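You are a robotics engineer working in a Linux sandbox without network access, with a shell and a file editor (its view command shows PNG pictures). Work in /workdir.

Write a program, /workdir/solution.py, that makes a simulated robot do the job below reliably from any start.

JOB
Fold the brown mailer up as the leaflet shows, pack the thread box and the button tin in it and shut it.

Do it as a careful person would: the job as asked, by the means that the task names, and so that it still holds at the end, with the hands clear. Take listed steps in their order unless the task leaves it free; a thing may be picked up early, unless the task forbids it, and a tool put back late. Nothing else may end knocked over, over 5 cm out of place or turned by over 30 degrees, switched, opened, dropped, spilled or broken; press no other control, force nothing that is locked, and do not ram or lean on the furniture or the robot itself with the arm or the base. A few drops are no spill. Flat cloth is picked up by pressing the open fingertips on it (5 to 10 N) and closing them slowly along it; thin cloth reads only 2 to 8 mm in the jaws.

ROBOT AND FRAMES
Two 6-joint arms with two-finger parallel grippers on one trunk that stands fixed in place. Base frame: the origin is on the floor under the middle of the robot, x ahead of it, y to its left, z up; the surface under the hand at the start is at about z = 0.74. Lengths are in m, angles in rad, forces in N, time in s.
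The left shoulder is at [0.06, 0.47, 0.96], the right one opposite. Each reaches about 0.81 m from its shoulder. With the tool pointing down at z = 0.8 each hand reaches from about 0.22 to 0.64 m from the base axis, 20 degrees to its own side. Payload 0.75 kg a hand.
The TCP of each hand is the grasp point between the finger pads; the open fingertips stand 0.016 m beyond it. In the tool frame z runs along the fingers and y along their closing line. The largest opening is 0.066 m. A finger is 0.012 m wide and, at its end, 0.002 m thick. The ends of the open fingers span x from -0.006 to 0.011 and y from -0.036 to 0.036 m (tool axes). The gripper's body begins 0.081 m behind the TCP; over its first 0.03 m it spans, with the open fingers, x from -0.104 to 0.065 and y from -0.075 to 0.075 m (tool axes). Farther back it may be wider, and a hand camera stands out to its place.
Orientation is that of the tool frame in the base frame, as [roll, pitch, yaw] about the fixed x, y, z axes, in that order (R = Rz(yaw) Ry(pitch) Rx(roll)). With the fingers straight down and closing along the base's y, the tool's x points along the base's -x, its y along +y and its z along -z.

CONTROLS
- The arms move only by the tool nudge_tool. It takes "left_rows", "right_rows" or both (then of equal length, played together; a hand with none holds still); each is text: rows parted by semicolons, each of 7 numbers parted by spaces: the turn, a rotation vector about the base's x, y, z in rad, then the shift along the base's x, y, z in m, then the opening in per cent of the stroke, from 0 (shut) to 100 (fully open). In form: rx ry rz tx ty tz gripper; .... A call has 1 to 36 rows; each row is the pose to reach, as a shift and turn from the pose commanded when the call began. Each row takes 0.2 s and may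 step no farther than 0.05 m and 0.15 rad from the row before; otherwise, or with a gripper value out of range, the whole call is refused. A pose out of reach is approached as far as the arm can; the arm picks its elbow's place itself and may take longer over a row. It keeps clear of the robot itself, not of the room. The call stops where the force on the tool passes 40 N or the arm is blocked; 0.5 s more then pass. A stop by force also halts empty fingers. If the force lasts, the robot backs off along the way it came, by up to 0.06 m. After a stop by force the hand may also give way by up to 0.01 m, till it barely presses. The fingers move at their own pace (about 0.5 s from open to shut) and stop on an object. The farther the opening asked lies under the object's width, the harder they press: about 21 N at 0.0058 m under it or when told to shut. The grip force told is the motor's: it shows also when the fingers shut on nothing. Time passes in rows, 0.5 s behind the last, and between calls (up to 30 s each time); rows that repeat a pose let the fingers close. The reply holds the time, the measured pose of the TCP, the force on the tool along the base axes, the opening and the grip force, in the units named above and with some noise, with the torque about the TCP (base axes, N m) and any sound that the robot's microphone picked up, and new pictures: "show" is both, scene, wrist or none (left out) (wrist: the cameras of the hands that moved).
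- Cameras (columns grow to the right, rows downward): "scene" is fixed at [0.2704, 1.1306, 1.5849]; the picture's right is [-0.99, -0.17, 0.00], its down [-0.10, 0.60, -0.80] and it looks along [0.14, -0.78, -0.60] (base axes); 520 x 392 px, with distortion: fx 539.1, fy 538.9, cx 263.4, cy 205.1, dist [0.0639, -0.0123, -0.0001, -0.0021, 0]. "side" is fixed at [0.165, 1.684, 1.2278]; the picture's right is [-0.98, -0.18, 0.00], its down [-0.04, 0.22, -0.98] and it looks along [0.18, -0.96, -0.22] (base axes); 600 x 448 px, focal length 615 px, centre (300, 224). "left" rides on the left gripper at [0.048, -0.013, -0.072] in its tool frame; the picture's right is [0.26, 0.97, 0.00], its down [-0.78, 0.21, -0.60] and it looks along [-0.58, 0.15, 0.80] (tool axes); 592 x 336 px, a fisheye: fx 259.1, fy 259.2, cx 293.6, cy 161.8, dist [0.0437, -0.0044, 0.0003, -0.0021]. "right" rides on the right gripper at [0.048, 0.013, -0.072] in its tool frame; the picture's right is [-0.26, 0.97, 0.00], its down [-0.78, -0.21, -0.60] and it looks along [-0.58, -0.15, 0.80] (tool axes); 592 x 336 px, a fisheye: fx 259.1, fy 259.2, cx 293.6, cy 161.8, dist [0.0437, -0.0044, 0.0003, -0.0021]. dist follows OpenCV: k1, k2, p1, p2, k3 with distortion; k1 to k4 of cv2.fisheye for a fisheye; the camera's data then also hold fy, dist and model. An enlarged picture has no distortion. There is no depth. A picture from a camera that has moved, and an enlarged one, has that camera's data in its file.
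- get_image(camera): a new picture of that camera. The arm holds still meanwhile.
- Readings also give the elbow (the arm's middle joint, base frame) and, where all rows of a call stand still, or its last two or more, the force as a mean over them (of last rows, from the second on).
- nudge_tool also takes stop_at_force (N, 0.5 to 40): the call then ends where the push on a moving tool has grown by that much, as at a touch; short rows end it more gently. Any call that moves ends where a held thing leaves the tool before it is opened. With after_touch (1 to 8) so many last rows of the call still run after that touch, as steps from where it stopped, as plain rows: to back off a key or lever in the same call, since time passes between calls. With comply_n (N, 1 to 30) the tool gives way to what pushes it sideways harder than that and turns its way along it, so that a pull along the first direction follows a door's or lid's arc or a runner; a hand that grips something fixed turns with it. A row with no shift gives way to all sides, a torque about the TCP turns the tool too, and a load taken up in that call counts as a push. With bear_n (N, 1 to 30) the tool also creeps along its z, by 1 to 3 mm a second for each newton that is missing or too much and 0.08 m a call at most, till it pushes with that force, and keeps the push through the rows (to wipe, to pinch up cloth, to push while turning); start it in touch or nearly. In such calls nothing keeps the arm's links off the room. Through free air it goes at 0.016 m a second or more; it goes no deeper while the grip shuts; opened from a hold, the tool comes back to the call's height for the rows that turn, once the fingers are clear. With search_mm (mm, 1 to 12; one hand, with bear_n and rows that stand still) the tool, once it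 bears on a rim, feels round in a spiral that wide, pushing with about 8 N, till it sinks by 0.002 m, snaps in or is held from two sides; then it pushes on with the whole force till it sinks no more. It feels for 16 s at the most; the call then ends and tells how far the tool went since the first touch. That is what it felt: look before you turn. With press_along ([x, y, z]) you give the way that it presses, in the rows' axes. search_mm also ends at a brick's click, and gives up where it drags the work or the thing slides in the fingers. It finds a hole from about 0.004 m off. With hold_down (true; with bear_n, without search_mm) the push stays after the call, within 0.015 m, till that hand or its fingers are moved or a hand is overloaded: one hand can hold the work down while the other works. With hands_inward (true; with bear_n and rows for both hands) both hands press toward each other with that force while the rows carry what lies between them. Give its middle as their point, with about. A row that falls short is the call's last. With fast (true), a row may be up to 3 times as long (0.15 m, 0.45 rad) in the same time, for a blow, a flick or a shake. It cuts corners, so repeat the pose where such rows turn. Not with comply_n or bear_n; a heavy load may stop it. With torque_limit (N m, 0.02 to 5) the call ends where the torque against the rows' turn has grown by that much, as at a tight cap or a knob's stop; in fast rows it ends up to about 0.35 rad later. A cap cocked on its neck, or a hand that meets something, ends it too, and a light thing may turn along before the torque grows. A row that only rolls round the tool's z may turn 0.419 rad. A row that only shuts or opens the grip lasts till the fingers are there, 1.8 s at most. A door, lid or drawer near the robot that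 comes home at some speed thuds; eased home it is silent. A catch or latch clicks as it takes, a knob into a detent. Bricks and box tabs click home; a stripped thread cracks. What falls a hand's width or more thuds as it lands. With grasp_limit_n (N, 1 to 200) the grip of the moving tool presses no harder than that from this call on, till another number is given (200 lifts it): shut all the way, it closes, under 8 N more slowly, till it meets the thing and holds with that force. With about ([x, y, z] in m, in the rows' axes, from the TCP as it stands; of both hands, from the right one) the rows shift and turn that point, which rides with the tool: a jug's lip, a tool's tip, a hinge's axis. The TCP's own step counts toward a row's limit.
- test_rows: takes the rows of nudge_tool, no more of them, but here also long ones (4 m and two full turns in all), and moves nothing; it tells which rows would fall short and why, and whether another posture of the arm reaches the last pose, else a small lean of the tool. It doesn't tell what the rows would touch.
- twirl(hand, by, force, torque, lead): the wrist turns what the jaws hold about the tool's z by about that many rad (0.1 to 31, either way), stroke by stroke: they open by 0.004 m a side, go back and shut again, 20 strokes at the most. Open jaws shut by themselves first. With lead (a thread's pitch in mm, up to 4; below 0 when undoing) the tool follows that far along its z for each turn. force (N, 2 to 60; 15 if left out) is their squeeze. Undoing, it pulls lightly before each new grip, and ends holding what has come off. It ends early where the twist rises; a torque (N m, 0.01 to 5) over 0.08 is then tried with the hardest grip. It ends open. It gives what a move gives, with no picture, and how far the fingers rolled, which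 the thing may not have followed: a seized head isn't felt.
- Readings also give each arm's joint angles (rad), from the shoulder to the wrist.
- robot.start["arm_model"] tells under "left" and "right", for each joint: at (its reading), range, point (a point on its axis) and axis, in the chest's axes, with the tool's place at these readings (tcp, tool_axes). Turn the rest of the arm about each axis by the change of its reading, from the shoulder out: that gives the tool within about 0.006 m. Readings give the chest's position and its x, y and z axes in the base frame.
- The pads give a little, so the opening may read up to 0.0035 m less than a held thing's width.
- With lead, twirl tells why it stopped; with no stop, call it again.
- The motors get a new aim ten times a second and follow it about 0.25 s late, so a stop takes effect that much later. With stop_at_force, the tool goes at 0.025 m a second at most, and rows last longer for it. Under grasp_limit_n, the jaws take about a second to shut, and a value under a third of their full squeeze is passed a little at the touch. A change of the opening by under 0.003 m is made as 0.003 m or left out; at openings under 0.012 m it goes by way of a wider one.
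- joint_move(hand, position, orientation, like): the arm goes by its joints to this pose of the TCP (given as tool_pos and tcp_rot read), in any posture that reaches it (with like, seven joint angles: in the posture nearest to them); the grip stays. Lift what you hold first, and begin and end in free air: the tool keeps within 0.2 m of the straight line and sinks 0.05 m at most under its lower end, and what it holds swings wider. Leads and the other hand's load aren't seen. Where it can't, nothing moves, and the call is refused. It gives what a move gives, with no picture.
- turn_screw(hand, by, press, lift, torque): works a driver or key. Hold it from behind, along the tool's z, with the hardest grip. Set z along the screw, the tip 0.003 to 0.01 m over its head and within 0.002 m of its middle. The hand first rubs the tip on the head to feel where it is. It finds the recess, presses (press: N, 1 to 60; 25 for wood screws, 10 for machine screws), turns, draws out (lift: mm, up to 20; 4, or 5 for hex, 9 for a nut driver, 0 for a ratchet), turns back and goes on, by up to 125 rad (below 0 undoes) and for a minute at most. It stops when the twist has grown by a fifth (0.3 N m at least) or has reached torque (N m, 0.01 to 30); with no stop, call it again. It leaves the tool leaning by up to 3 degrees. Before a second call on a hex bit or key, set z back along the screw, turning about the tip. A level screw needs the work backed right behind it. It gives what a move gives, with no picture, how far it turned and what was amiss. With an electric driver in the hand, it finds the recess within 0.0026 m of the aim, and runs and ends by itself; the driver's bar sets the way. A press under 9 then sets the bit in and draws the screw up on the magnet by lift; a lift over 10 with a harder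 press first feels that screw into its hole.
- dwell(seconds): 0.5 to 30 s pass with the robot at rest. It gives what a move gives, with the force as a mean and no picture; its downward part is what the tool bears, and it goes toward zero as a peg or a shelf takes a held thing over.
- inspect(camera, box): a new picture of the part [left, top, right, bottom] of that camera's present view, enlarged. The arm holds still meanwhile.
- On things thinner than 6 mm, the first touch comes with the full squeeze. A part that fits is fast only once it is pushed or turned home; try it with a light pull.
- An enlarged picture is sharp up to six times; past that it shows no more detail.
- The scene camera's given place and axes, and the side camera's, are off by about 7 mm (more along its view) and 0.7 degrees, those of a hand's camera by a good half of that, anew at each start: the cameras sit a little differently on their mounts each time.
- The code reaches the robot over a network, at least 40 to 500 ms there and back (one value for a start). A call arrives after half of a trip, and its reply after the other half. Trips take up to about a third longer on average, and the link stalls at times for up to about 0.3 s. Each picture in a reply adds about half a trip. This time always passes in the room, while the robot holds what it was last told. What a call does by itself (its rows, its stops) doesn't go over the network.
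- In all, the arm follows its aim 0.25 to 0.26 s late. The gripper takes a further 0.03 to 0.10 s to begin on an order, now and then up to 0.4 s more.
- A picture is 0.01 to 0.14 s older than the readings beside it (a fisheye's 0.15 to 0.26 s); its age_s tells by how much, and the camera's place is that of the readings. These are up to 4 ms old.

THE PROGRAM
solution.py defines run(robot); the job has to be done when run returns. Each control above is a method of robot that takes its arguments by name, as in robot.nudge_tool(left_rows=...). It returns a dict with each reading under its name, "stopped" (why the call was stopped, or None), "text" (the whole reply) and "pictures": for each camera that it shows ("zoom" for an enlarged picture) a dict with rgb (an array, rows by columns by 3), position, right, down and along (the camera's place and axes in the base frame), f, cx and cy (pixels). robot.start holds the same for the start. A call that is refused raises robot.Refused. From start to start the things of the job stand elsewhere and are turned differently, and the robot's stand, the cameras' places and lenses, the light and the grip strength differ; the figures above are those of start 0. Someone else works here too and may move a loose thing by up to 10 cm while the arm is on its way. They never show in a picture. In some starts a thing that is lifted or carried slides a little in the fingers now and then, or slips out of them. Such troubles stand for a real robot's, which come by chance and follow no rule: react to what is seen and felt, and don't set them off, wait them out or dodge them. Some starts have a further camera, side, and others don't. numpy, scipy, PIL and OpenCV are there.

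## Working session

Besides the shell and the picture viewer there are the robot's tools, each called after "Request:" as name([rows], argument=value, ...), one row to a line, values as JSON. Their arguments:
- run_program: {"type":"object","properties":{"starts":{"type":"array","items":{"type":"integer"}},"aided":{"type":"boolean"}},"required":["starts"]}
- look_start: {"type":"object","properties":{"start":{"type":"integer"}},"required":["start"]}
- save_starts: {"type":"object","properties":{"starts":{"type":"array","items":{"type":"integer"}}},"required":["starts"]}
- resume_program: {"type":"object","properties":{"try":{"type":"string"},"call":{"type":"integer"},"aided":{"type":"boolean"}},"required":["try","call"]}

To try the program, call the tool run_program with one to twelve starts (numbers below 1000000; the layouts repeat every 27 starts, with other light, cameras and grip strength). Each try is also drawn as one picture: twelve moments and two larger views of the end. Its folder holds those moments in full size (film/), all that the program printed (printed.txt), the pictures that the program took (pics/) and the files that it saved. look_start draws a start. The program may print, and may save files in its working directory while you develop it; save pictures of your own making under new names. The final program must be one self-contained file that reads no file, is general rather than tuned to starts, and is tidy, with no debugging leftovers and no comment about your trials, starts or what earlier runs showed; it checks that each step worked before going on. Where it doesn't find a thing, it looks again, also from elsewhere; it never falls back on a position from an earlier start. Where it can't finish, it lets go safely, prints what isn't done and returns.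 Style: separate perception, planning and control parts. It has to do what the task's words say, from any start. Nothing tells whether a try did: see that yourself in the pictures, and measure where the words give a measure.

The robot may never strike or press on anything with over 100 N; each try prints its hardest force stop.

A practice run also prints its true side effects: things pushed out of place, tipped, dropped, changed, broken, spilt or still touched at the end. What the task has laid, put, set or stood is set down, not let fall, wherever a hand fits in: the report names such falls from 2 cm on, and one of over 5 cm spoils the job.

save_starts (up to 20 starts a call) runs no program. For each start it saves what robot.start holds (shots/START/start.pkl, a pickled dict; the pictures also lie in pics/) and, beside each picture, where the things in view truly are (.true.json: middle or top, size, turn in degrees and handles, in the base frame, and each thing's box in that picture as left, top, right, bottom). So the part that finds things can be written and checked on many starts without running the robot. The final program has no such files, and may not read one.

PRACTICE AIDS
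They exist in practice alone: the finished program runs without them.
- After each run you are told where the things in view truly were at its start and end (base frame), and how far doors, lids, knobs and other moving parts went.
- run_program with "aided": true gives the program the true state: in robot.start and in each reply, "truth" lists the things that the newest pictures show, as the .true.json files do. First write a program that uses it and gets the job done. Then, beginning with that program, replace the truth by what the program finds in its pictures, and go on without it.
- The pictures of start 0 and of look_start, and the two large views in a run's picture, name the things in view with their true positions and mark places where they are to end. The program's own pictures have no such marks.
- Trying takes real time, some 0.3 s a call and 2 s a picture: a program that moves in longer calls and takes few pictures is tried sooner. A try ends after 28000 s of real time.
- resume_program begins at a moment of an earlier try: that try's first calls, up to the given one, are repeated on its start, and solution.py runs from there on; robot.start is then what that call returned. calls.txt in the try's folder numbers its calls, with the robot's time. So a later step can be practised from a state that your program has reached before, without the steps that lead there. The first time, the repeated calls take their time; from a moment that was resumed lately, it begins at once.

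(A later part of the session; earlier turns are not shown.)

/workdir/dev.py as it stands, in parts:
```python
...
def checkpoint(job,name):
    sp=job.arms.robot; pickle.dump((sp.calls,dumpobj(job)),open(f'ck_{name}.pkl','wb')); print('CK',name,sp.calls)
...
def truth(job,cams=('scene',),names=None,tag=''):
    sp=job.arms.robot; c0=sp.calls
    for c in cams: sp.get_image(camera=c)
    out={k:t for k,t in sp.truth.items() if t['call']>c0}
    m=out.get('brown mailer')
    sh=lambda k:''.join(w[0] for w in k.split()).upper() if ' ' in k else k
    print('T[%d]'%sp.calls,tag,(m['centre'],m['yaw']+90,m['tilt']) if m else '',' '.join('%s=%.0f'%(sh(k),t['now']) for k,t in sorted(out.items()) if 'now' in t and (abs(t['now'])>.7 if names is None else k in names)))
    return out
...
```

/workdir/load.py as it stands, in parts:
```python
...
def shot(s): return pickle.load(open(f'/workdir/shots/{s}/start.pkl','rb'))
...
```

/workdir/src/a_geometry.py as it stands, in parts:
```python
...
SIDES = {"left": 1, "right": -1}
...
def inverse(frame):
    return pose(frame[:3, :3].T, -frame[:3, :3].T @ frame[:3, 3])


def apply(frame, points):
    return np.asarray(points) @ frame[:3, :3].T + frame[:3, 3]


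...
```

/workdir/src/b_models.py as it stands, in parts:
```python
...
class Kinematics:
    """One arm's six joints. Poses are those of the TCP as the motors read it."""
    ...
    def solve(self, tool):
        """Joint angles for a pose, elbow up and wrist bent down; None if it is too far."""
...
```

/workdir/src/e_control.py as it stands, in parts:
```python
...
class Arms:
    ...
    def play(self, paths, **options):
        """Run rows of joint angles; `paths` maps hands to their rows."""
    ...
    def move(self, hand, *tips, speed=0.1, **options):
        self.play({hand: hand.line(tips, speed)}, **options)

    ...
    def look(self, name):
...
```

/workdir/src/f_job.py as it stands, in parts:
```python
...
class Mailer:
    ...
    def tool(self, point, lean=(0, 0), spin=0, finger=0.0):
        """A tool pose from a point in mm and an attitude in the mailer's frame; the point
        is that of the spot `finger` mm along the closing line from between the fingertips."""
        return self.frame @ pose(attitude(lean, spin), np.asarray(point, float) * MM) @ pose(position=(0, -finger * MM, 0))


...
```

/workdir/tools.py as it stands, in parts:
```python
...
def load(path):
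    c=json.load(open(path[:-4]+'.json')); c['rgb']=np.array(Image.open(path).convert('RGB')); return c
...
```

```bash
cd /workdir && cat src/e_control.py src/f_job.py dev.py build.py load.py; ls runs; cat exp*.py | head -120
```

```text
# ---------------------------------------------------------------- control

FRICTION = np.array([3, 13, 11, 6, 8, 8]) * 1e-3  # how far each joint trails its command, rad
ROW_TIME = 0.2


class Hand:
    """One arm. Poses given to it are true poses of the point between the fingertips."""

    def __init__(self, side, start):
        self.side = side
        self.kinematics = Kinematics(start, side)
        self.offsets, self.trim, self.heading = np.zeros(6), np.zeros(6), np.zeros(6)
        self.read(start)
        self.aim, self.grip = self.joints.copy(), 100.0
        self.told_mount = inverse(self.kinematics.forward(self.joints)) @ Picture(start["pictures"][side]).told
        self.mount = self.seen_mount = self.told_mount
        self.mount_weight = np.diag(1 / MOUNT_SPREAD)
        self.command = self.kinematics.forward(self.joints + self.sag(self.joints))

    def read(self, reply):
        self.joints = np.array(reply[f"{self.side}_joint angles"])[Kinematics.JOINTS]
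        self.width = reply[f"{self.side}_gripper_width"]
        self.force = np.array(reply[f"{self.side}_ft_force"])

    def tip_at(self, joints):
        return self.kinematics.forward(joints + self.offsets) @ pose(position=TIP)

    def joints_for(self, tip):
        joints = self.kinematics.solve(tip @ pose(position=-TIP))
        return None if joints is None else joints - self.offsets

    def margin(self, tip):
        return self.kinematics.margin(self.joints_for(tip))

    @property
    def tip(self):
        return self.tip_at(self.joints)

    @property
    def goal(self):
        return self.tip_at(self.aim)

    @property
    def camera(self):
        return self.kinematics.forward(self.joints + self.offsets) @ self.mount

    def sag(self, joints):
        """What to add to the joints' command against their sagging under the arm's weight."""
        upper, fore = np.sin(joints[1] + self.kinematics.crook), np.sin(joints[1] + joints[2])
        return -np.array([0, 0.012 * upper + 0.009 * fore, 0.007 * fore, 0, 0, 0])

    def command_for(self, joints):
        """Take `joints` as the next aim; the pose to command for it, leading each joint by its friction."""
        self.heading = np.clip(self.heading + (joints - self.aim) / 0.003, -1, 1)
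        self.aim = joints
        return self.kinematics.forward(joints + self.sag(joints) + self.trim + FRICTION * self.heading)

    def line(self, tips, speed=0.1):
        """Joint angles, row by row, along straight lines through the poses."""
        rows, last = [], self.goal
        for tip in tips:
            turn = np.linalg.norm(rotvec(tip[:3, :3] @ last[:3, :3].T))
            way = max(np.linalg.norm(tip[:3, 3] - last[:3, 3]), turn * 0.1)
            count = max(1, int(np.ceil(max(way / (speed * ROW_TIME), turn / 0.1) - 0.01)))
            rows += [self.joints_for(between(last, tip, (k + 1) / count)) for k in range(count)]
            last = tip
        if min(self.kinematics.margin(joints) for joints in rows) < 0:
            raise Failure(f"the {self.side} hand cannot reach {np.round(last[:3, 3], 3)}")
        return rows

    def swing(self, tip):
        """Joint angles, row by row, on the joints' direct way to a pose."""
        if self.margin(tip) < 0:
            raise Failure(f"the {self.side} hand cannot reach {np.round(tip[:3, 3], 3)}")
        change = self.joints_for(tip) - self.aim
        rates = [self.kinematics.jacobian(self.aim + part * change) @ change for part in np.linspace(0, 1, 5)]
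        count = int(max(max(np.linalg.norm(r[:3]) / 0.033, np.linalg.norm(r[3:]) / 0.11) for r in rates)) + 1
        return [self.aim + change * (k + 1) / count for k in range(count)]


class Arms:
    """Both arms and the cameras."""

    def __init__(self, robot):
        self.robot = robot
        self.hands = {side: Hand(side, robot.start) for side in SIDES}
        self.left, self.right = self.hands["left"], self.hands["right"]
        self.fixed = {name: np.eye(4) for name in ("scene", "side") if name in robot.start["pictures"]}
        self.reply = None

    def take(self, reply):
        self.reply = reply
        for hand in self.hands.values():
            hand.read(reply)

    def anchor(self, hand):
        """Make the commanded pose known by giving it outright."""
        hand.command = hand.command_for(hand.aim)
        self.take(self.robot.joint_move(hand=hand.side, position=hand.command[:3, 3].tolist(),
                                        orientation=Rotation.from_matrix(hand.command[:3, :3]).as_euler("xyz").tolist(),
                                        like=np.insert(hand.aim, 2, 0.0).tolist()))

    def play(self, paths, **options):
        """Run rows of joint angles; `paths` maps hands to their rows."""
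        count = max(len(path) for path in paths.values())
        for first in range(0, count, 36):
            rows = {}
            for hand, path in paths.items():
                begin, text = hand.command, []
                for k in range(first, min(first + 36, count)):
                    hand.command = hand.command_for(path[min(k, len(path) - 1)])
                    turn = rotvec(hand.command[:3, :3] @ begin[:3, :3].T)
                    text.append(" ".join(f"{x:.6f}" for x in (*turn, *(hand.command - begin)[:3, 3], hand.grip)))
                rows[f"{hand.side}_rows"] = ";".join(text)
            self.take(self.robot.nudge_tool(**rows, **options))
            if self.reply["stopped"] or "out of reach" in self.reply["text"]:
                raise Failure(f"a move fell short: {self.reply['stopped'] or self.reply['text'].split('out of reach')[1][:150]}")

    def move(self, hand, *tips, speed=0.1, **options):
        self.play({hand: hand.line(tips, speed)}, **options)

    def swing(self, hand, tip):
        self.play({hand: hand.swing(tip)})

    def set_grip(self, hand, width, **options):
        hand.grip = float(np.clip(100 * width / OPENING, 0, 100))
        self.play({hand: [hand.aim] * 3}, **options)

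    def settle(self, hand, tolerance=1.2 * MM):
        """In free air, trim the command until the hand is where it is aimed."""
        for _ in range(3):
            miss = hand.aim - hand.joints
            if np.linalg.norm((hand.tip - hand.goal)[:3, 3]) < tolerance:
                break
            hand.trim += np.clip(miss, -0.02, 0.02)
            self.play({hand: [hand.aim] * 2})

    def look(self, name):
        picture = Picture(self.robot.get_image(camera=name)["pictures"][name])
        if name in self.hands:
            hand = self.hands[name]
            picture.frame = hand.camera
        else:
            picture.frame = picture.told @ self.fixed[name]
        return picture


# ---------------------------------------------------------------- the job

class Mailer:
    """What is known of the mailer: its place and its creases' angles."""

    def __init__(self, frame):
        self.frame, self.angles = frame, {}

    def tool(self, point, lean=(0, 0), spin=0, finger=0.0):
        """A tool pose from a point in mm and an attitude in the mailer's frame; the point
        is that of the spot `finger` mm along the closing line from between the fingertips."""
        return self.frame @ pose(attitude(lean, spin), np.asarray(point, float) * MM) @ pose(position=(0, -finger * MM, 0))


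class Job:
    def __init__(self, robot):
        self.arms = Arms(robot)
        self.mailer = None

    def rest_pose(self, hand):
        s = SIDES[hand.side]
        return pose(attitude(spin=-30 * s), (0.34, 0.33 * s, 0.98))

    def survey(self):
        arms = self.arms
        pictures = [Picture(arms.robot.start["pictures"][name]) for name in ("scene", "left", "right")]
        frame, _ = search_blank(pictures, (0.35, 0.1), 0.25, np.radians(np.arange(-60, 61, 4)))
        for hand, picture in zip(arms.hands.values(), pictures[1:]):
            found = find_mount(picture, hand.mount)
            hand.seen_mount, hand.mount_weight = found
            hand.mount = hand.seen_mount
            arms.anchor(hand)
        arms.play({hand: hand.swing(self.rest_pose(hand)) for hand in arms.hands.values()})
        views = []
        for hand in arms.hands.values():
            for tip in survey_poses(hand, frame):
                arms.play({hand: hand.swing(tip) + [hand.joints_for(tip)] * 2})
                picture = arms.look(hand.side)
                yaw = rotvec(frame[:3, :3])[2]
                near, score = search_blank([picture], frame[:2, 3], 0.05, yaw + np.radians(np.arange(-9, 10, 3)))
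                fit = fit_blank(picture, near)
                if fit is not None:
                    views.append((hand.side, hand.joints.copy(), 0, *fit))
            arms.swing(hand, self.rest_pose(hand))
        (frame,), misses = calibrate(arms.hands, views, [frame])
        print(frame[:3, 3] * 1000, np.degrees(rotvec(frame[:3, :3])), misses)
        self.mailer = Mailer(frame)
        for name in arms.fixed:
            picture = arms.look(name)
            near, _ = search_blank([picture], frame[:2, 3], 0.04, rotvec(frame[:3, :3])[2] + np.radians([-2, 0, 2]))
            fit = fit_blank(picture, near)
            if fit is not None:
                arms.fixed[name] = inverse(picture.told) @ frame @ fit[0]

    def locate_blank(self, hand, reach=0.05):
        frame, picture = self.mailer.frame, self.arms.look(hand.side)
        near, _ = search_blank([picture], frame[:2, 3], reach, rotvec(frame[:3, :3])[2] + np.radians(np.arange(-12, 13, 3)))
        seen = picture.frame @ inverse(fit_blank(picture, near)[0])
        self.mailer.frame = flat_pose(*seen[:2, 3], rotvec(seen[:3, :3])[2], frame[2, 3])

    def slide_blank(self, target):
        arms, hand, mailer = self.arms, self.arms.left, self.mailer
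        spot = (20, 20)
        arms.swing(hand, mailer.tool((*spot, 70)))
        arms.move(hand, mailer.tool((*spot, 12)), mailer.tool((*spot, -5)), speed=0.04)
        mailer.frame = target
        arms.move(hand, mailer.tool((*spot, -5)), speed=0.03)
        arms.move(hand, mailer.tool((*spot, 15)), speed=0.04)
        arms.move(hand, mailer.tool((*spot, 120)))
        self.locate_blank(hand)


# ---- development harness
import pickle, zlib, base64, json
np.set_printoptions(precision=1, suppress=True, linewidth=200)
class Spy:
    def __init__(s, robot, calls=0): s._r=robot; s.start=robot.start; s.Refused=robot.Refused; s.calls=calls; s.log=[]; s.truth={}; s.arms=None; s._t(robot.start)
    def _t(s,r):
        for t in r.get('truth',[]): s.truth[t['name'].replace('brown mailer ','')]=dict(t,call=s.calls)
    def __getattr__(s,n):
        f=getattr(s._r,n)
        def g(**kw):
            r=f(**kw); s.calls+=1; s._t(r)
            e=dict(call=s.calls,fn=n,kw={k:v for k,v in kw.items() if not k.endswith('rows')},moved=[k[:-5] for k in kw if k.endswith('rows')],r={k:v for k,v in r.items() if k!='pictures'})
            if s.arms: e['hands']={k:dict(aim=h.aim.copy(),cmd=h.command.copy(),heading=h.heading.copy(),trim=h.trim.copy(),offsets=h.offsets.copy(),mount=h.mount.copy(),joints=h.joints.copy()) for k,h in s.arms.hands.items()}
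            s.log.append(e)
            if 'text' in r:
                for l in r['text'].split('\n'):
                    if any(w in l for w in('sound','click','thud','heard')): print('  [%d] %s'%(s.calls,l))
            return r
        return g
def dumpobj(o):
    if isinstance(o,(Hand,Kinematics,Arms)) or type(o).__name__ in('Job','Mailer','Good'):
        return ('@',type(o).__name__,{k:dumpobj(v) for k,v in o.__dict__.items() if k not in('robot','reply','left','right')})
    if isinstance(o,dict): return {k:dumpobj(v) for k,v in o.items()}
    if isinstance(o,Picture): return None
    return o
def loadobj(o):
    if isinstance(o,tuple) and len(o)==3 and isinstance(o[0],str) and o[0]=='@':
        x=object.__new__(globals()[o[1]]); x.__dict__.update({k:loadobj(v) for k,v in o[2].items()})
        if o[1]=='Arms': x.left,x.right=x.hands['left'],x.hands['right']
        return x
    if isinstance(o,dict): return {k:loadobj(v) for k,v in o.items()}
    return o
def checkpoint(job,name):
    sp=job.arms.robot; pickle.dump((sp.calls,dumpobj(job)),open(f'ck_{name}.pkl','wb')); print('CK',name,sp.calls)
def begin(robot):
    if STATE:
        calls,o=pickle.loads(zlib.decompress(base64.b64decode(STATE))); job=loadobj(o); sp=Spy(robot,calls); job.arms.robot=sp; job.arms.reply=None
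    else:
        sp=Spy(robot); job=Job(sp)
    sp.arms=job.arms; return job
def truth(job,cams=('scene',),names=None,tag=''):
    sp=job.arms.robot; c0=sp.calls
    for c in cams: sp.get_image(camera=c)
    out={k:t for k,t in sp.truth.items() if t['call']>c0}
    m=out.get('brown mailer')
    sh=lambda k:''.join(w[0] for w in k.split()).upper() if ' ' in k else k
    print('T[%d]'%sp.calls,tag,(m['centre'],m['yaw']+90,m['tilt']) if m else '',' '.join('%s=%.0f'%(sh(k),t['now']) for k,t in sorted(out.items()) if 'now' in t and (abs(t['now'])>.7 if names is None else k in names)))
    return out
def rel(job,hand):
    M=inverse(job.mailer.frame); return '%s tip %s goal %s F %s w %.1f'%(hand.side[0],apply(M,hand.tip[:3,3])*1000,apply(M,hand.goal[:3,3])*1000,M[:3,:3]@hand.force,hand.width*1000)
def run(robot):
    job=begin(robot)
    try: experiment(job)
    except Failure as e: print('FAILURE',e)
    finally: pickle.dump(job.arms.robot.log,open('log.pkl','wb'))
import sys,glob,zlib,base64,pickle
# build.py final | build.py exp.py [checkpoint.pkl]
src=''.join(open(f).read() for f in sorted(glob.glob('src/*.py')))
if sys.argv[1]!='final':
    st=''
    if len(sys.argv)>2:
        b=open(sys.argv[2],'rb').read(); st=base64.b64encode(zlib.compress(b)).decode(); print('resume at call',pickle.loads(b)[0])
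    src+='\nSTATE=%r\n'%st+open('dev.py').read()+open(sys.argv[1]).read()
compile(src,'solution.py','exec')
open('solution.py','w').write(src.rstrip()+'\n')
import glob,pickle
exec(''.join(open(f).read() for f in sorted(glob.glob('/workdir/src/*.py'))))
STATE=''
exec(open('/workdir/dev.py').read())
from tools import load as loadpic, sheet
def shot(s): return pickle.load(open(f'/workdir/shots/{s}/start.pkl','rb'))
def shot_truth(s):
    th={}
    for f in glob.glob(f'/workdir/shots/{s}/pics/*.true.json'):
        for t in json.load(open(f))['things']: th[t['name']]=t
    return th
003_start0
004_start0
005_start0
006_start20
007_start20
008_start20
009_start20
010_start20
011_start20
def arc(a,r,u0=-51.5,v=40): return (u0-r*np.cos(np.radians(a)),v,r*np.sin(np.radians(a)))
def experiment(job):
    A=job.arms; L,R=A.left,A.right; M=job.mailer
    job.slide_blank(flat_pose(.365,.10,0,M.frame[2,3])); print(M.frame[:3,3]*1000,np.degrees(rotvec(M.frame[:3,:3]))); truth(job,('side',))
    A.swing(L,M.tool((-80,60,120),(0,0),-90))
    checkpoint(job,'slid')
    A.set_grip(R,.04)
    A.swing(R,M.tool((0,-120,60),(0,-30),90)); A.move(R,M.tool((0,-120,15),(0,-30),90),M.tool((-3,-123,-3),(0,-30),90),speed=.03); print(rel(job,R))
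    T=lambda p:M.tool(p,(-7,0),-90,-33.3)
    fp=lambda:print('  F',apply(inverse(M.frame)@L.tip,[0,-.0333,0])*1000,inverse(M.frame)[:3,:3]@L.force)
    A.move(L,T((-118,40,10)),speed=.05); fp()
    A.move(L,T((-118,40,-5)),speed=.02); fp()
    truth(job,('side',))
    checkpoint(job,'held')
    A.move(L,T((-104,40,-3)),speed=.02); fp(); truth(job,('side','left'))
    for a in (5,10,20,30):
        A.move(L,T(arc(a,52.5)),speed=.02); fp(); truth(job,('side',))
    A.look('left')
    A.move(L,T((-122,40,30)),speed=.05); fp(); truth(job,('side',))
    A.robot.dwell(seconds=5); truth(job,('side',))
```

View /workdir/start0/pics/000_scene.png

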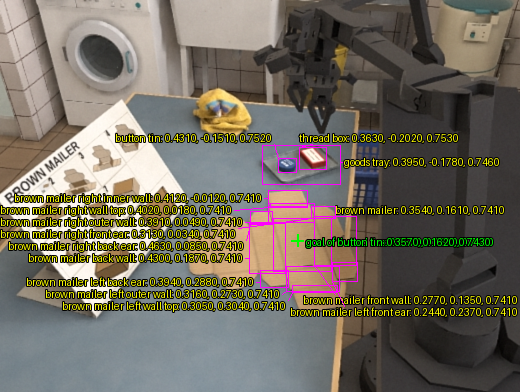

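```bash
cd /workdir && cat runs/011_start20/calls.txt | tail -40; cat runs/011_start20/printed.txt; ls runs/011_start20 runs/011_start20/pics v; cat tools.py; cat shots/20/pics/000_scene.true.json | head -80
```

```text
20 49.4 s get_image
21 54.7 s nudge_tool
22 55.1 s get_image
23 58.8 s nudge_tool
24 59.2 s get_image
25 63.7 s nudge_tool
26 64.1 s get_image
27 68.0 s nudge_tool
28 68.9 s get_image
29 69.5 s get_image
30 72.7 s nudge_tool
31 75.7 s nudge_tool
32 77.8 s nudge_tool
33 79.3 s nudge_tool
34 81.3 s nudge_tool
35 81.7 s get_image
36 82.4 s get_image
37 86.2 s nudge_tool
38 87.9 s nudge_tool
39 91.8 s nudge_tool
40 95.0 s nudge_tool
41 98.2 s nudge_tool
42 99.9 s nudge_tool
43 100.2 s get_image
44 102.2 s nudge_tool
45 102.5 s get_image
46 103.0 s get_image
47 104.5 s nudge_tool
48 104.8 s get_image
49 106.3 s nudge_tool
50 106.7 s get_image
51 108.4 s nudge_tool
52 108.8 s get_image
53 110.5 s nudge_tool
54 110.8 s get_image
55 111.3 s get_image
56 113.0 s nudge_tool
57 113.4 s get_image
58 119.5 s dwell
59 119.8 s get_image
[362.4  93.  740. ] [0.  0.  4.1]
T[36]  ([0.362, 0.095, 0.742], 4.0, 0) 
CK slid 37
r tip [  -2.5 -120.     4.6] goal [  -3.1 -123.    -3. ] F [-1.  -2.9 15. ] w 40.0
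  F [-120.1   44.     7.3] [-0.9  2.9  4. ]
  F [-119.8   43.3   -1.8] [-3.1  7.  20.7]
T[43]  ([0.363, 0.097, 0.742], 4.0, 0) 
CK held 43
  F [-119.4   43.    -1.5] [-13.7  19.5  20. ]
T[46]  ([0.363, 0.097, 0.742], 4.0, 0) 
  F [-104.4   38.3    4.6] [-0.8 -0.5 -6.6]
T[48]  ([0.365, 0.097, 0.741], 3.0, 0) 
  F [-103.7   38.3    9.4] [-0.1 -0.1 -6.4]
T[50]  ([0.365, 0.097, 0.742], 3.0, 0) 
  F [-100.8   38.9   19.1] [-0.1 -2.3 -6.5]
T[52]  ([0.365, 0.097, 0.742], 3.0, 0) 
  F [-97.8  40.4  25.5] [-0.7 -0.2 -5.9]
T[54]  ([0.365, 0.097, 0.742], 3.0, 0) 
  F [-122.4   40.    29.1] [ 2.7 -8.6 -5.6]
T[57]  ([0.365, 0.097, 0.742], 3.0, 0) 
T[59]  ([0.365, 0.097, 0.742], 3.0, 0) 
runs/011_start20:
calls.txt
ck_held.pkl
ck_slid.pkl
film
film.png
log.pkl
pics
printed.txt
solution.py

runs/011_start20/pics:
041_side.json
041_side.png
049_left.json
049_left.png
050_side.json
050_side.png
059_side.json
059_side.png
062_side.json
062_side.png
063_left.json
063_left.png
065_side.json
065_side.png
068_side.json
068_side.png
070_side.json
070_side.png
072_side.json
072_side.png
073_left.json
073_left.png
076_side.json
076_side.png
079_side.json
079_side.png

v:
a.png
b.png
scenes0.png
scenes1.png
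scenes2.png
import json,glob,pickle,numpy as np,cv2
from PIL import Image
def load(path):
    c=json.load(open(path[:-4]+'.json')); c['rgb']=np.array(Image.open(path).convert('RGB')); return c
def project(c,P):
    P=np.asarray(P,float); R=np.array([c['right'],c['down'],c['along']]); q=(P-np.array(c['position']))@R.T
    fx=c['f']; fy=c.get('fy',fx); m=c.get('model'); d=c.get('dist')
    if m=='fisheye':
        r=np.hypot(q[...,0],q[...,1]); th=np.arctan2(r,q[...,2]); t2=th*th
        s=th*(1+t2*(d[0]+t2*(d[1]+t2*(d[2]+t2*d[3]))))/np.maximum(r,1e-9); x=q[...,0]*s; y=q[...,1]*s
    else:
        x=q[...,0]/q[...,2]; y=q[...,1]/q[...,2]
        if m=='radial':
            r2=x*x+y*y; k=1+r2*(d[0]+r2*(d[1]+r2*d[4])); x,y=x*k+2*d[2]*x*y+d[3]*(r2+2*x*x),y*k+d[2]*(r2+2*y*y)+2*d[3]*x*y
    return np.stack([fx*x+c['cx'],fy*y+c['cy']],-1)
def rectify(c,o,yaw,z,ur,vr,res):
    u=np.arange(ur[1],ur[0],-res); v=np.arange(vr[1],vr[0],-res); U,V=np.meshgrid(u,v,indexing='ij')
    P=np.stack([o[0]+U*np.cos(yaw)-V*np.sin(yaw),o[1]+U*np.sin(yaw)+V*np.cos(yaw),np.full_like(U,z)],-1)
    p=project(c,P).astype(np.float32); return cv2.remap(c['rgb'],p[...,0],p[...,1],cv2.INTER_CUBIC)
def sheet(files,out,cols,w=None):
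    ims=[Image.open(f) if isinstance(f,str) else Image.fromarray(f) for f in files]
    if w: ims=[i.resize((w,int(i.height*w/i.width)),Image.LANCZOS) for i in ims]
    W=max(i.width for i in ims); H=max(i.height for i in ims); rows=(len(ims)+cols-1)//cols
    S=Image.new('RGB',(W*cols,H*rows))
    for k,i in enumerate(ims): S.paste(i,(W*(k%cols),H*(k//cols)))
    S.save(out)
{"time_s": 0.0, "things": [{"name": "brown mailer", "centre": [0.335, 0.095, 0.741], "size": [0.176, 0.103, 0.003], "yaw": -80.0, "tilt": 0, "foot_top_z": [0.74, 0.743], "box": [284, 232, 340, 297]}, {"name": "thread box", "centre": [0.421, -0.202, 0.753], "size": [0.08, 0.046, 0.018], "yaw": 24.0, "tilt": 0, "foot_top_z": [0.744, 0.762], "box": [269, 160, 302, 180]}, {"name": "brown mailer inside", "top": [0.339, 0.095, 0.743], "size": [0.132, 0.076], "yaw": -80.0}, {"name": "button tin", "centre": [0.461, -0.277, 0.752], "size": [0.053, 0.053, 0.017], "yaw": 38.0, "tilt": 0, "foot_top_z": [0.744, 0.761], "box": [265, 144, 284, 160]}, {"name": "brown mailer back wall", "centre": [0.415, 0.109, 0.741], "moves": "turns", "axis": [0.18, -0.98, 0.0], "pivot": [0.386, 0.104, 0.741], "now": -0.0, "shut_open": [90.0, 0.0], "box": [259, 234, 291, 297]}, {"name": "brown mailer front wall", "centre": [0.256, 0.08, 0.741], "moves": "turns", "axis": [-0.18, 0.98, 0.0], "pivot": [0.284, 0.085, 0.741], "now": -0.0, "shut_open": [90.0, 0.0], "box": [327, 232, 367, 294]}, {"name": "brown mailer left outer wall", "centre": [0.314, 0.211, 0.741], "moves": "turns", "axis": [0.98, 0.18, 0.0], "pivot": [0.319, 0.181, 0.741], "now": -0.0, "shut_open": [90.0, 0.0], "box": [290, 295, 346, 323]}, {"name": "brown mailer right outer wall", "centre": [0.356, -0.022, 0.741], "moves": "turns", "axis": [-0.98, -0.18, 0.0], "pivot":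 [0.351, 0.008, 0.741], "now": -0.0, "shut_open": [90.0, 0.0], "box": [282, 213, 327, 232]}, {"name": "brown mailer left back ear", "centre": [0.394, 0.214, 0.741], "handles": [[0.388, 0.23, 0.741]], "moves": "turns", "axis": [0.98, 0.18, 0.0], "pivot": [0.4, 0.193, 0.741], "now": 0.0, "shut_open": [90.0, 0.0], "box": [263, 295, 291, 316]}, {"name": "brown mailer left front ear", "centre": [0.238, 0.186, 0.741], "handles": [[0.238, 0.204, 0.741]], "moves": "turns", "axis": [0.98, 0.18, 0.0], "pivot": [0.24, 0.164, 0.741], "now": -0.0, "shut_open": [90.0, 0.0], "box": [341, 292, 367, 314]}, {"name": "brown mailer right back ear", "centre": [0.432, 0.003, 0.741], "handles": [[0.432, -0.014, 0.741]], "moves": "turns", "axis": [-0.98, -0.18, 0.0], "pivot": [0.431, 0.026, 0.741], "now": 0.0, "shut_open": [90.0, 0.0], "box": [261, 219, 283, 235]}, {"name": "brown mailer right front ear", "centre": [0.276, -0.025, 0.741], "handles": [[0.283, -0.041, 0.741]], "moves": "turns", "axis": [-0.98, -0.18, 0.0], "pivot": [0.27, -0.003, 0.741], "now": -0.0, "shut_open": [90.0, 0.0], "box": [326, 218, 351, 232]}, {"name": "brown mailer left wall top", "centre": [0.308, 0.243, 0.741], "moves": "turns", "axis": [0.98, 0.18, 0.0], "pivot": [0.309, 0.24, 0.741], "now": -0.0, "shut_open": [90.0, 0.0], "box": [295, 320, 344, 325]}, {"name": "brown mailer right wall top", "centre": [0.362, -0.054, 0.741], "moves": "turns", "axis": [-0.98, -0.18, 0.0], "pivot": [0.361, -0.05, 0.741], "now": -0.0, "shut_open": [90.0, 0.0], "box": [283, 212, 322, 215]}, {"name": "brown mailer lid", "centre": [0.493, 0.123, 0.741], "moves": "turns", "axis": [0.18, -0.98, 0.0], "pivot": [0.444, 0.114, 0.741], "now": -0.0, "shut_open": [90.0, 0.0], "box": [215, 237, 263, 296]}, {"name": "brown mailer left inner wall",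 "centre": [0.303, 0.275, 0.741], "handles": [[0.299, 0.296, 0.741]], "moves": "turns", "axis": [0.98, 0.18, 0.0], "pivot": [0.308, 0.246, 0.741], "now": -0.0, "shut_open": [90.0, 0.0], "box": [295, 323, 348, 354]}]}
```

```bash
cd /workdir && cat trk.py; cat > t.py <<'E'
from load import *
for run in ('007_start20','011_start20'):
  log=pickle.load(open(f'runs/{run}/log.pkl','rb'))
  K={s:Kinematics(shot(20),s) for s in SIDES}
  for s in ('left','right'):
    print(run,s)
    for e in log:
        if 'hands' not in e or f'{s}_joint angles' not in e['r']: continue
        h=e['hands'][s]; q=np.array(e['r'][f'{s}_joint angles'])[Kinematics.JOINTS]; c=K[s].solve(h['cmd'])
        print(e['call'],'%.1f'%e['r']['t'],'M' if s in e['moved'] else ' ',(c-q)*1000,h['heading'],np.array(e['r'][f'{s}_ft_force']))
E
python3 t.py
```

```text
from load import *
import sys
L=pickle.load(open(sys.argv[1]+'/log.pkl','rb')); K={h:Kinematics(shot(20),h) for h in SIDES}
for e in L:
    if 'left_joint angles' not in e['r']: continue
    for h in e['moved'] or [e['kw'].get('hand')]:
        H=e['hands'][h]; q=np.array(e['r'][h+'_joint angles'])[Kinematics.JOINTS]; qc=K[h].solve(H['cmd'])
        I=lambda a:' '.join('%4d'%round(x) for x in a)
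        print(e['call'],h[0],I(np.degrees(q)),'| qc-q',I((qc-q)*1e3),'| aim-q',I((H['aim']-q)*1e3),'| hd',''.join('+' if x>.5 else '-' if x<-.5 else '0' for x in H['heading']))
007_start20 left
1 1.2   [  0.  -15.6  -6.7   0.   -0.1  -0.2] [0. 0. 0. 0. 0. 0.] [-1.5  2.1 -0.7]
2 2.3   [  0.  -15.6  -4.7   0.   -0.1  -0.2] [0. 0. 0. 0. 0. 0.] [-1.8  2.5 -1.6]
3 4.8 M [ -2.1 -28.7  14.    0.6 -12.5  -7.6] [-1.  -1.   1.  -0.7 -1.  -1. ] [ 7.2 -4.2  1. ]
4 7.5 M [ 2.4 -7.5 -6.8 -2.2 -9.9  7. ] [ 1.   1.  -1.  -0.7 -1.   1. ] [-5.5  6.   0.8]
6 12.6 M [  1.8 -24.4   2.   -7.2   2.1  -0.7] [ 1. -1.  1. -1. -1.  1.] [ 2.5 -7.6 -3.8]
8 17.4 M [ -2.5  -4.4 -13.1   1.2   0.7  -0.5] [-1.  1. -1.  1.  1. -1.] [-8.   6.5 -0.3]
10 24.9 M [ -5.4 -21.2  -0.2   6.    3.3  -5. ] [-1. -1.  1.  1. -1. -1.] [ 7.4 -3.2 -4. ]
12 29.6 M [  3.2  -0.  -19.5  -5.6   6.3  -2. ] [ 1.  1. -1. -1.  1.  1.] [-3.4  9.   0. ]
14 35.1 M [ -2.1 -15.7   0.    2.8  -2.5   5.4] [-1. -1.  1.  1.  1.  1.] [ 8.4 -4.4  0.3]
15 39.1   [ -2.1 -15.7  -2.    2.8  -2.5   5.4] [-1. -1.  1.  1.  1.  1.] [ 6.8 -3.  -0.1]
17 44.5   [ -2.1 -14.7  -4.    0.8  -2.5   5.4] [-1. -1.  1.  1.  1.  1.] [ 5.3 -3.1 -1.3]
19 49.0   [ -0.1 -12.7  -6.    0.8  -3.5   5.4] [-1. -1.  1.  1.  1.  1.] [ 3.2 -2.6 -1.5]
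21 54.7   [ -0.1 -12.7  -6.    0.8  -3.5   5.4] [-1. -1.  1.  1.  1.  1.] [ 2.8 -1.8 -1.4]
23 58.8   [ -0.1 -10.7  -6.    0.8  -3.5   5.4] [-1. -1.  1.  1.  1.  1.] [ 2.9 -1.9 -0.6]
25 63.7   [ -0.1 -10.7  -7.    0.8  -3.5   3.4] [-1. -1.  1.  1.  1.  1.] [ 2.  -1.4 -0.6]
27 68.0   [-0.1 -8.7 -7.   0.8 -3.5  3.4] [-1. -1.  1.  1.  1.  1.] [ 2.1 -2.   0.7]
30 71.5   [-0.1 -8.7 -7.   0.8 -3.5  3.4] [-1. -1.  1.  1.  1.  1.] [ 1.7 -1.2 -0.6]
31 73.3 M [-0.1 -8.7 -7.   2.8 -3.5  3.4] [-1. -1.  1.  1.  1.  1.] [ 4.5 -1.3  0.9]
32 77.5   [-0.1 -8.7 -9.   2.8 -3.5  3.4] [-1. -1.  1.  1.  1.  1.] [ 3.  -1.5  0.2]
33 79.0   [-0.1 -8.7 -9.   2.8 -3.5  3.4] [-1. -1.  1.  1.  1.  1.] [ 2.4 -0.7  0.7]
34 80.3   [-0.1 -8.7 -9.   2.8 -3.5  3.4] [-1. -1.  1.  1.  1.  1.] [ 3.4 -0.3 -0.3]
35 81.6   [-0.1 -7.7 -9.   2.8 -3.5  3.4] [-1. -1.  1.  1.  1.  1.] [ 2.6 -0.4  1. ]
36 82.8   [-0.1 -7.7 -9.   2.8 -2.5  3.4] [-1. -1.  1.  1.  1.  1.] [ 3.3 -0.5  0.5]
37 84.3   [-0.1 -7.7 -9.   2.8 -2.5  3.4] [-1. -1.  1.  1.  1.  1.] [ 2.5 -0.9 -0.1]
38 85.5   [-0.1 -7.7 -9.   2.8 -2.5  3.4] [-1. -1.  1.  1.  1.  1.] [ 1.8 -0.5  0.2]
39 86.6   [-0.1 -7.7 -9.   2.8 -2.5  3.4] [-1. -1.  1.  1.  1.  1.] [ 2.7 -0.5  0.8]
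40 87.7   [-0.1 -7.7 -9.   2.8 -2.5  3.4] [-1. -1.  1.  1.  1.  1.] [ 1.8 -1.6 -0.3]
41 88.8   [-0.1 -7.7 -9.   2.8 -2.5  3.4] [-1. -1.  1.  1.  1.  1.] [ 2.1 -2.  -0.5]
42 92.4 M [ 24.7  11.5   4.8 -29.3 -24.4  25.2] [ 1.  1.  1. -1. -1.  1.] [ 0.  -2.5  5.7]
007_start20 right
1 1.2   [ -0.  -12.2  -7.9  -0.   -0.1  -0. ] [0. 0. 0. 0. 0. 0.] [3.4 2.5 2.9]
2 2.3   [ -0.  -12.2  -7.9  -0.   -0.1  -0. ] [0. 0. 0. 0. 0. 0.] [1.1 0.  0.1]
3 4.8 M [ -5.1 -21.3  -0.2  -0.   -7.6  -9.6] [-1. -1.  1.  0. -1. -1.] [7.9 4.3 2.1]
4 7.5   [ -5.1 -19.3  -2.2  -0.   -5.6  -9.6] [-1. -1.  1.  0. -1. -1.] [6.7 3.1 1.9]
6 12.6   [ -5.1 -17.3  -4.2  -0.   -5.6  -9.6] [-1. -1.  1.  0. -1. -1.] [5.9 3.3 0.6]
8 17.4   [ -3.1 -17.3  -4.2  -0.   -4.6  -9.6] [-1. -1.  1.  0. -1. -1.] [3.8 2.1 0.4]
10 24.9   [ -3.1 -15.3  -6.2  -0.   -4.6  -9.6] [-1. -1.  1.  0. -1. -1.] [3.5 2.1 0.6]
12 29.6   [ -3.1 -14.3  -6.2  -0.   -4.6  -9.6] [-1. -1.  1.  0. -1. -1.] [ 2.7  1.3 -0.8]
14 35.1   [ -3.1 -14.3  -6.2  -0.   -4.6  -9.6] [-1. -1.  1.  0. -1. -1.] [2.2 1.8 0.6]
15 39.1 M [ -3.4  -6.7 -18.7   2.2   2.5  -2.9] [ 1.  1. -1.  0.  1.  1.] [-4.4 -4.4  0.3]
17 44.5 M [ -0.4 -36.1   3.8   8.4  -9.6  -8.9] [-1. -1.  1.  1. -1. -1.] [ 8.6  8.5 -4.7]
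19 49.0 M [ -1.4  -6.2 -15.6  -8.7   0.2   3.4] [ 1.  1. -1. -1.  1.  1.] [ -7.1 -18.1  -1.2]
21 54.7 M [ -2.4 -35.    0.8   4.4  -9.7   1.7] [-1. -1.  1.  1. -1.  1.] [ 5.5 10.3 -4.2]
23 58.8 M [ -1.1  -8.5 -12.1  -4.6   4.1   4.9] [ 1.  1. -1. -1.  1.  1.] [ -1.2 -10.2   2.1]
25 63.7 M [  1.1 -10.1 -16.2   7.1   1.1  -1.2] [-1.  1. -1.  1.  1. -1.] [5.1 7.4 2.8]
27 68.0 M [ -3.1 -19.3   2.8  -1.   -7.6  -3.6] [-1. -1.  1. -1. -1. -1.] [7.  5.1 2.6]
30 71.5 M [ -2.1 -14.3  -2.2  -1.   -5.6  -2.6] [-1. -1.  1. -1. -1. -1.] [7.5 3.9 1.4]
31 73.3   [ -2.1 -14.3  -2.2  -1.   -5.6  -2.6] [-1. -1.  1. -1. -1. -1.] [6.6 4.5 0.8]
32 77.5 M [  0.2  -5.3 -14.1   6.   -7.5   2.3] [ 1.  1. -1.  1. -1. -1.] [-5.4 -7.   4.1]
33 79.0 M [  0.1  -3.9  -5.4  11.4 -10.1 -12.1] [ 1.   1.   0.1  1.  -1.  -1. ] [-1.2 -1.5  4.3]
34 80.3 M [-2.8 -6.5 -8.9  5.  -6.9 -1.3] [ 1.   1.   0.1  1.  -1.  -1. ] [-3.8 -2.7  3.9]
35 81.6 M [ -0.7  -9.2 -10.4  -2.5  -1.8   2.4] [ 1.   1.   0.1  1.  -1.  -1. ] [-1.  -2.9  1.8]
36 82.8 M [  0.3 -11.8 -11.9   5.1   3.4  -0.8] [ 1.   1.   0.1  1.  -1.  -1. ] [-5.4 -5.8  1.8]
37 84.3 M [  0.3  -4.2  -9.6  14.6 -11.5 -13.8] [ 1.   1.  -0.7  1.  -1.  -1. ] [-4.4 -6.3  4.3]
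38 85.5 M [ -1.7  -3.1 -12.1  10.5   0.4 -12.3] [ 1.  1. -1.  1. -1. -1.] [-5.5 -5.1  4.4]
39 86.6 M [ -1.7  -2.  -11.3   2.5  -4.5  -6.8] [ 1.  1. -1.  1. -1. -1.] [-5.6 -6.5  6.7]
40 87.7 M [ 0.3  1.  -9.4 -2.5 -6.7 -7.1] [ 1.  1. -1.  1. -1. -1.] [-5.7 -7.7 11.8]
41 88.8 M [  0.3   8.  -10.6  -3.4  -8.8  -8.4] [ 1.  1. -1.  1. -1. -1.] [-2.9 -6.1 12.7]
42 92.4   [  0.3   7.  -10.6  -5.4  -6.8  -8.4] [ 1.  1. -1.  1. -1. -1.] [-2.9 -6.  12.9]
011_start20 left
30 72.7 M [  1.4  -2.2 -17.2  -3.9  -7.4   7.5] [ 1.  1. -1. -1. -1.  1.] [-5.4  7.9  1.2]
31 75.7 M [ -0.7  13.5  -1.4  -0.6 -15.7  -1.2] [ 1.   1.   0.9 -1.  -1.   0.9] [-3.8  3.6 18.7]
32 77.8 M [-26.2   6.3 -13.3  -9.   -4.1 -21. ] [-1.  1. -1. -1.  1. -1.] [-11.6   5.9  12.1]
33 79.3 M [ -1.2 -33.1 -12.9  -2.1   0.8   0.4] [-1.  -1.  -1.  -1.   1.  -0.9] [ 2.3 -1.5 -7.2]
34 81.3 M [ -0.2 -34.3  -9.6  -2.2  -2.8   1.2] [-1.  -1.  -1.  -1.   1.  -0.9] [ 0.4 -0.4 -5.8]
37 86.2 M [  1.7 -30.4   5.7  -2.5  -9.3   0.9] [ 1. -1.  1. -1. -1. -1.] [ 5.5 -8.6 -1. ]
38 87.9   [  1.7 -28.4   3.7  -2.5  -7.3   2.9] [ 1. -1.  1. -1. -1. -1.] [ 4.7 -9.3 -1.6]
39 91.8   [  1.7 -26.4   1.7  -2.5  -7.3   2.9] [ 1. -1.  1. -1. -1. -1.] [ 5.2 -6.2 -1.2]
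40 95.0   [  1.7 -25.4   1.7  -2.5  -7.3   2.9] [ 1. -1.  1. -1. -1. -1.] [ 4.1 -5.4 -2.7]
41 98.2 M [  4.8  -2.9  -5.3 -11.6  -6.8   7.5] [ 1.   1.   0.8 -1.  -1.   1. ] [-1.1  2.8  4. ]
42 99.9 M [  0.7  11.8  -3.8  -4.4 -17.2  16.7] [ 1.   1.   0.9 -1.  -1.   1. ] [-3.6  6.8 20.7]
44 102.2 M [-33.    3.2 -18.4 -11.2 -27.6  37.2] [-1.  1. -1.  1.  1. -1.] [-15.   18.5  20. ]
47 104.5 M [ -2.4 -32.4  -4.9  -6.8  -1.9   3.3] [-1. -1. -1.  1.  1. -1.] [-0.8 -0.6 -6.6]
49 106.3 M [ -3.7 -31.   -6.4  -2.2  -0.2   0.6] [-1. -1. -1.  1.  1. -1.] [-0.1 -0.1 -6.4]
51 108.4 M [ -2.  -26.9 -10.5  -0.9   2.7   2.5] [-1. -1. -1.  1.  1. -1.] [ 0.1 -2.3 -6.5]
53 110.5 M [ -1.5 -30.5 -13.3  -2.7   3.6   2.4] [-1. -1. -1.  1.  1. -1.] [-0.7 -0.3 -5.9]
56 113.0 M [  2.  -30.9  10.   -5.1 -13.4   0. ] [ 1.  -1.   1.  -0.8 -0.9  1. ] [ 3.3 -8.4 -5.6]
58 119.5   [  0.  -28.9   8.   -3.1 -13.4  -2. ] [ 1.  -1.   1.  -0.8 -0.9  1. ] [ 3.1 -5.4 -4.1]
011_start20 right
30 72.7   [ -3.1 -15.3  -2.2  -1.   -7.6  -3.6] [-1. -1.  1. -1. -1. -1.] [6.8 3.2 1.1]
31 75.7   [ -3.1 -15.3  -2.2  -1.   -7.6  -3.6] [-1. -1.  1. -1. -1. -1.] [3.9 2.9 1.1]
32 77.8   [ -3.1 -14.3  -2.2  -1.   -5.6  -3.6] [-1. -1.  1. -1. -1. -1.] [ 4.7  2.5 -0.2]
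33 79.3   [ -3.1 -14.3  -4.2   1.   -5.6  -3.6] [-1. -1.  1. -1. -1. -1.] [ 3.5  2.8 -0.2]
34 81.3   [ -3.1 -14.3  -4.2   1.   -5.6  -3.6] [-1. -1.  1. -1. -1. -1.] [ 4.5  2.6 -0.2]
37 86.2   [ -3.1 -12.3  -4.2   1.   -5.6  -3.6] [-1. -1.  1. -1. -1. -1.] [3.8 2.4 0.8]
38 87.9 M [ -2.1 -12.3  -4.2  -1.   -5.6  -2.6] [-1. -1.  1. -1. -1. -1.] [ 0.5  0.7 -0.7]
39 91.8 M [ -0.6  -8.4  -6.7  15.4 -14.3 -11.2] [ 1.  1. -1.  1. -1. -1.] [-4.9 -5.9  3.1]
40 95.0 M [ 0.5 11.9  3.  -3.3 -7.4 -5.3] [ 0.8  1.   1.   1.  -1.  -1. ] [-0.8 -3.  15. ]
41 98.2   [ 0.5 11.9  3.  -6.3 -7.4 -3.3] [ 0.8  1.   1.   1.  -1.  -1. ] [-1.8 -2.9 17.2]
42 99.9   [ 0.5 11.9  1.  -6.3 -5.4 -1.3] [ 0.8  1.   1.   1.  -1.  -1. ] [-1.  -2.6 15.9]
44 102.2   [ 0.5  9.9  1.  -6.3 -5.4 -1.3] [ 0.8  1.   1.   1.  -1.  -1. ] [-1.3 -3.1 15.2]
47 104.5   [ 0.5 11.9  1.  -8.3 -2.4 -7.3] [ 0.8  1.   1.   1.  -1.  -1. ] [-0.6 -3.4 14.4]
49 106.3   [ 0.5 11.9  1.  -8.3 -2.4 -7.3] [ 0.8  1.   1.   1.  -1.  -1. ] [-0.7 -3.1 15.1]
51 108.4   [ 0.5  9.9  1.  -8.3 -2.4 -7.3] [ 0.8  1.   1.   1.  -1.  -1. ] [-1.4 -3.6 15.4]
53 110.5   [ 0.5 11.9  1.  -8.3 -2.4 -7.3] [ 0.8  1.   1.   1.  -1.  -1. ] [-1.8 -2.4 15.6]
56 113.0   [ 0.5 11.9  1.  -8.3 -2.4 -7.3] [ 0.8  1.   1.   1.  -1.  -1. ] [-1.5 -3.1 15.7]
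58 119.5   [  0.5  11.9   1.  -10.3  -2.4  -7.3] [ 0.8  1.   1.   1.  -1.  -1. ] [-1.6 -2.3 15. ]
```

```bash
cd /workdir
cat > exp.py <<'E'
def arc(a,r,u0=-51.5,v=40): return (u0-r*np.cos(np.radians(a)),v,r*np.sin(np.radians(a)))
def experiment(job):
    A=job.arms; L,R=A.left,A.right; M=job.mailer
    lean=(-12,0)
    T=lambda p,f=-33.3:M.tool(p,lean,-90,f)
    def fp(tag=''): print('  F',tag,apply(inverse(M.frame)@L.tip,[0,-L.width/2-.0003,0])*1000,inverse(M.frame)[:3,:3]@L.force,'w %.1f g %.1f'%(L.width*1000,A.reply['left_grip_force']))
    A.move(L,T((-120,40,15)),speed=.05); fp()
    for z in (8,5,3,2,1,0,-1,-2):
        A.move(L,T((-120,40,z)),speed=.02); fp(z)
    truth(job,('side',))
    L.grip=0
    for k in range(4):
        A.play({L:[L.aim]*1},grasp_limit_n=2); fp('close'); 
    truth(job,('side','left'))
    f=-L.width*500-.3
    checkpoint(job,'edge')
    for a in (3,6,10,15,20,30,45):
        A.move(L,T(arc(a,59),f),speed=.02); fp(a); truth(job,('side',))
    A.look('left')
    print(A.reply['text'])
E
python3 build.py exp.py runs/011_start20/ck_held.pkl
```

```text
resume at call 43
```

Request:
resume_program(try="011_start20", call=43, aided=true)

```text
start 20: the program ran to its end; ended at 122 s after 17 calls; force stops 0; side effects: parcel right side is still touched; picture: runs/012_start20/film.png
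truly, at the start (base frame, m): brown mailer middle [0.335, 0.095, 0.741], turned -80.0 degrees; thread box middle [0.421, -0.202, 0.753], turned 24.0 degrees; brown mailer inside top [0.339, 0.095, 0.743], turned -80.0 degrees; button tin middle [0.461, -0.277, 0.752], turned 38.0 degrees; brown mailer back wall middle [0.415, 0.109, 0.741], turned to -0.0 degrees (shut 90.0, open 0.0); brown mailer front wall middle [0.256, 0.08, 0.741], turned to -0.0 degrees (shut 90.0, open 0.0); brown mailer left outer wall middle [0.314, 0.211, 0.741], turned to -0.0 degrees (shut 90.0, open 0.0); brown mailer right outer wall middle [0.356, -0.022, 0.741], turned to -0.0 degrees (shut 90.0, open 0.0); brown mailer left back ear middle [0.394, 0.214, 0.741], turned to 0.0 degrees (shut 90.0, open 0.0); brown mailer left front ear middle [0.238, 0.186, 0.741], turned to -0.0 degrees (shut 90.0, open 0.0); brown mailer right back ear middle [0.432, 0.003, 0.741], turned to 0.0 degrees (shut 90.0, open 0.0); brown mailer right front ear middle [0.276, -0.025, 0.741], turned to -0.0 degrees (shut 90.0, open 0.0); brown mailer left wall top middle [0.308, 0.243, 0.741], turned to -0.0 degrees (shut 90.0, open 0.0); brown mailer right wall top middle [0.362, -0.054, 0.741], turned to -0.0 degrees (shut 90.0, open 0.0); brown mailer lid middle [0.493, 0.123, 0.741], turned to -0.0 degrees (shut 90.0, open 0.0); brown mailer left inner wall middle [0.303, 0.275, 0.741], turned to -0.0 degrees (shut 90.0, open 0.0)
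truly, at the end (base frame, m): brown mailer middle [0.363, 0.097, 0.742], turned -86.0 degrees; thread box middle [0.421, -0.202, 0.753], turned 24.0 degrees; brown mailer inside top [0.367, 0.097, 0.743], turned -86.0 degrees; button tin middle [0.461, -0.277, 0.752], turned 38.0 degrees; brown mailer right outer wall middle [0.372, -0.021, 0.741], turned to -0.0 degrees (shut 90.0, open 0.0); brown mailer right wall top middle [0.374, -0.054, 0.741], turned to 0.2 degrees (shut 90.0, open 0.0); brown mailer front wall middle [0.283, 0.091, 0.742], turned to 0.0 degrees (shut 90.0, open 0.0); brown mailer right inner wall middle [0.376, -0.085, 0.742], turned to -0.0 degrees (shut 90.0, open 0.0); brown mailer left front ear middle [0.276, 0.198, 0.742], turned to 0.0 degrees (shut 90.0, open 0.0); brown mailer right front ear middle [0.291, -0.016, 0.742], turned to 0.0 degrees (shut 90.0, open 0.0); brown mailer right back ear middle [0.45, -0.005, 0.742], turned to 0.0 degrees (shut 90.0, open 0.0); brown mailer left outer wall middle [0.355, 0.215, 0.742], turned to -0.0 degrees (shut 90.0, open 0.0); brown mailer left wall top middle [0.352, 0.247, 0.742], turned to -0.0 degrees (shut 90.0, open 0.0); brown mailer back wall middle [0.444, 0.103, 0.742], turned to -0.0 degrees (shut 90.0, open 0.0); brown mailer right lid wing middle [0.53, 0.01, 0.742], turned to 0.0 degrees (shut 90.0, open 0.0); brown mailer left inner wall middle [0.35, 0.279, 0.742], turned to 0.0 degrees (shut 90.0, open 0.0)
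truly, parts that move: brown mailer back wall turns from 90 (shut) to 0 (open) degrees: -0 at the start, -0 to -0 on the way, -0 at the end; brown mailer front wall turns from 90 (shut) to 0 (open) degrees: -0 at the start, -0 to -0 on the way, 0 at the end; brown mailer left outer wall turns from 90 (shut) to 0 (open) degrees: -0 at the start, -0 to -0 on the way, -0 at the end; brown mailer right outer wall turns from 90 (shut) to 0 (open) degrees: -0 at the start, -0 to -0 on the way, -0 at the end; brown mailer left back ear turns from 90 (shut) to 0 (open) degrees: 0 at the start, 0 to 0 on the way, 0 at the end; brown mailer left front ear turns from 90 (shut) to 0 (open) degrees: -0 at the start, -0 to -0 on the way, 0 at the end; brown mailer right back ear turns from 90 (shut) to 0 (open) degrees: 0 at the start, 0 to 0 on the way, 0 at the end; brown mailer right front ear turns from 90 (shut) to 0 (open) degrees: -0 at the start, -0 to -0 on the way, 0 at the end
  F  [-121.2   42.7   12.1] [ 3.9 -7.1 -6.6] w 66.0 g 0.1
  F 8 [-121.4   41.2    6.7] [-0.3  0.   3.3] w 66.0 g 0.0
  F 5 [-121.4   41.2    6.7] [-0.   0.8  2.6] w 66.0 g 0.2
  F 3 [-121.6   41.6    5.9] [-0.2  1.3  2.9] w 66.0 g 0.1
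  F 2 [-121.6   41.6    5.9] [-0.1  1.   2.9] w 66.0 g 0.2
  F 1 [-121.7   42.     5.1] [-0.6  0.7  3.4] w 66.0 g 0.1
  F 0 [-121.7   41.8    4.7] [-0.7  1.7  4.1] w 66.0 g 0.1
  F -1 [-121.7   41.5    3.2] [-0.2  1.4  3. ] w 66.0 g 0.1
  F -2 [-122.    42.3    2.8] [-1.3  1.1  3.9] w 66.0 g 0.0
T[53]  ([0.363, 0.097, 0.742], 4.0, 0) 
  F close [-89.7  41.5   8.8] [-0.3  2.   2.2] w 0.0 g 25.4
  F close [-89.7  41.5   8.8] [-0.9  1.1  1.4] w 0.0 g 26.0
  F close [-89.7  41.7   8.8] [-0.7  2.2  2.4] w 0.0 g 25.6
  F close [-89.7  41.7   8.8] [-1.2  1.5  1.6] w 0.0 g 25.6
T[59]  ([0.363, 0.097, 0.742], 4.0, 0) 
CK edge 59
FAILURE a move fell short: , approached as far as the arm can: row 1 (row 1: the arm would meet the robot's body; short by 0.005 m and 0.017 rad)
right_tool_pos: [0.3701, -0.030
```

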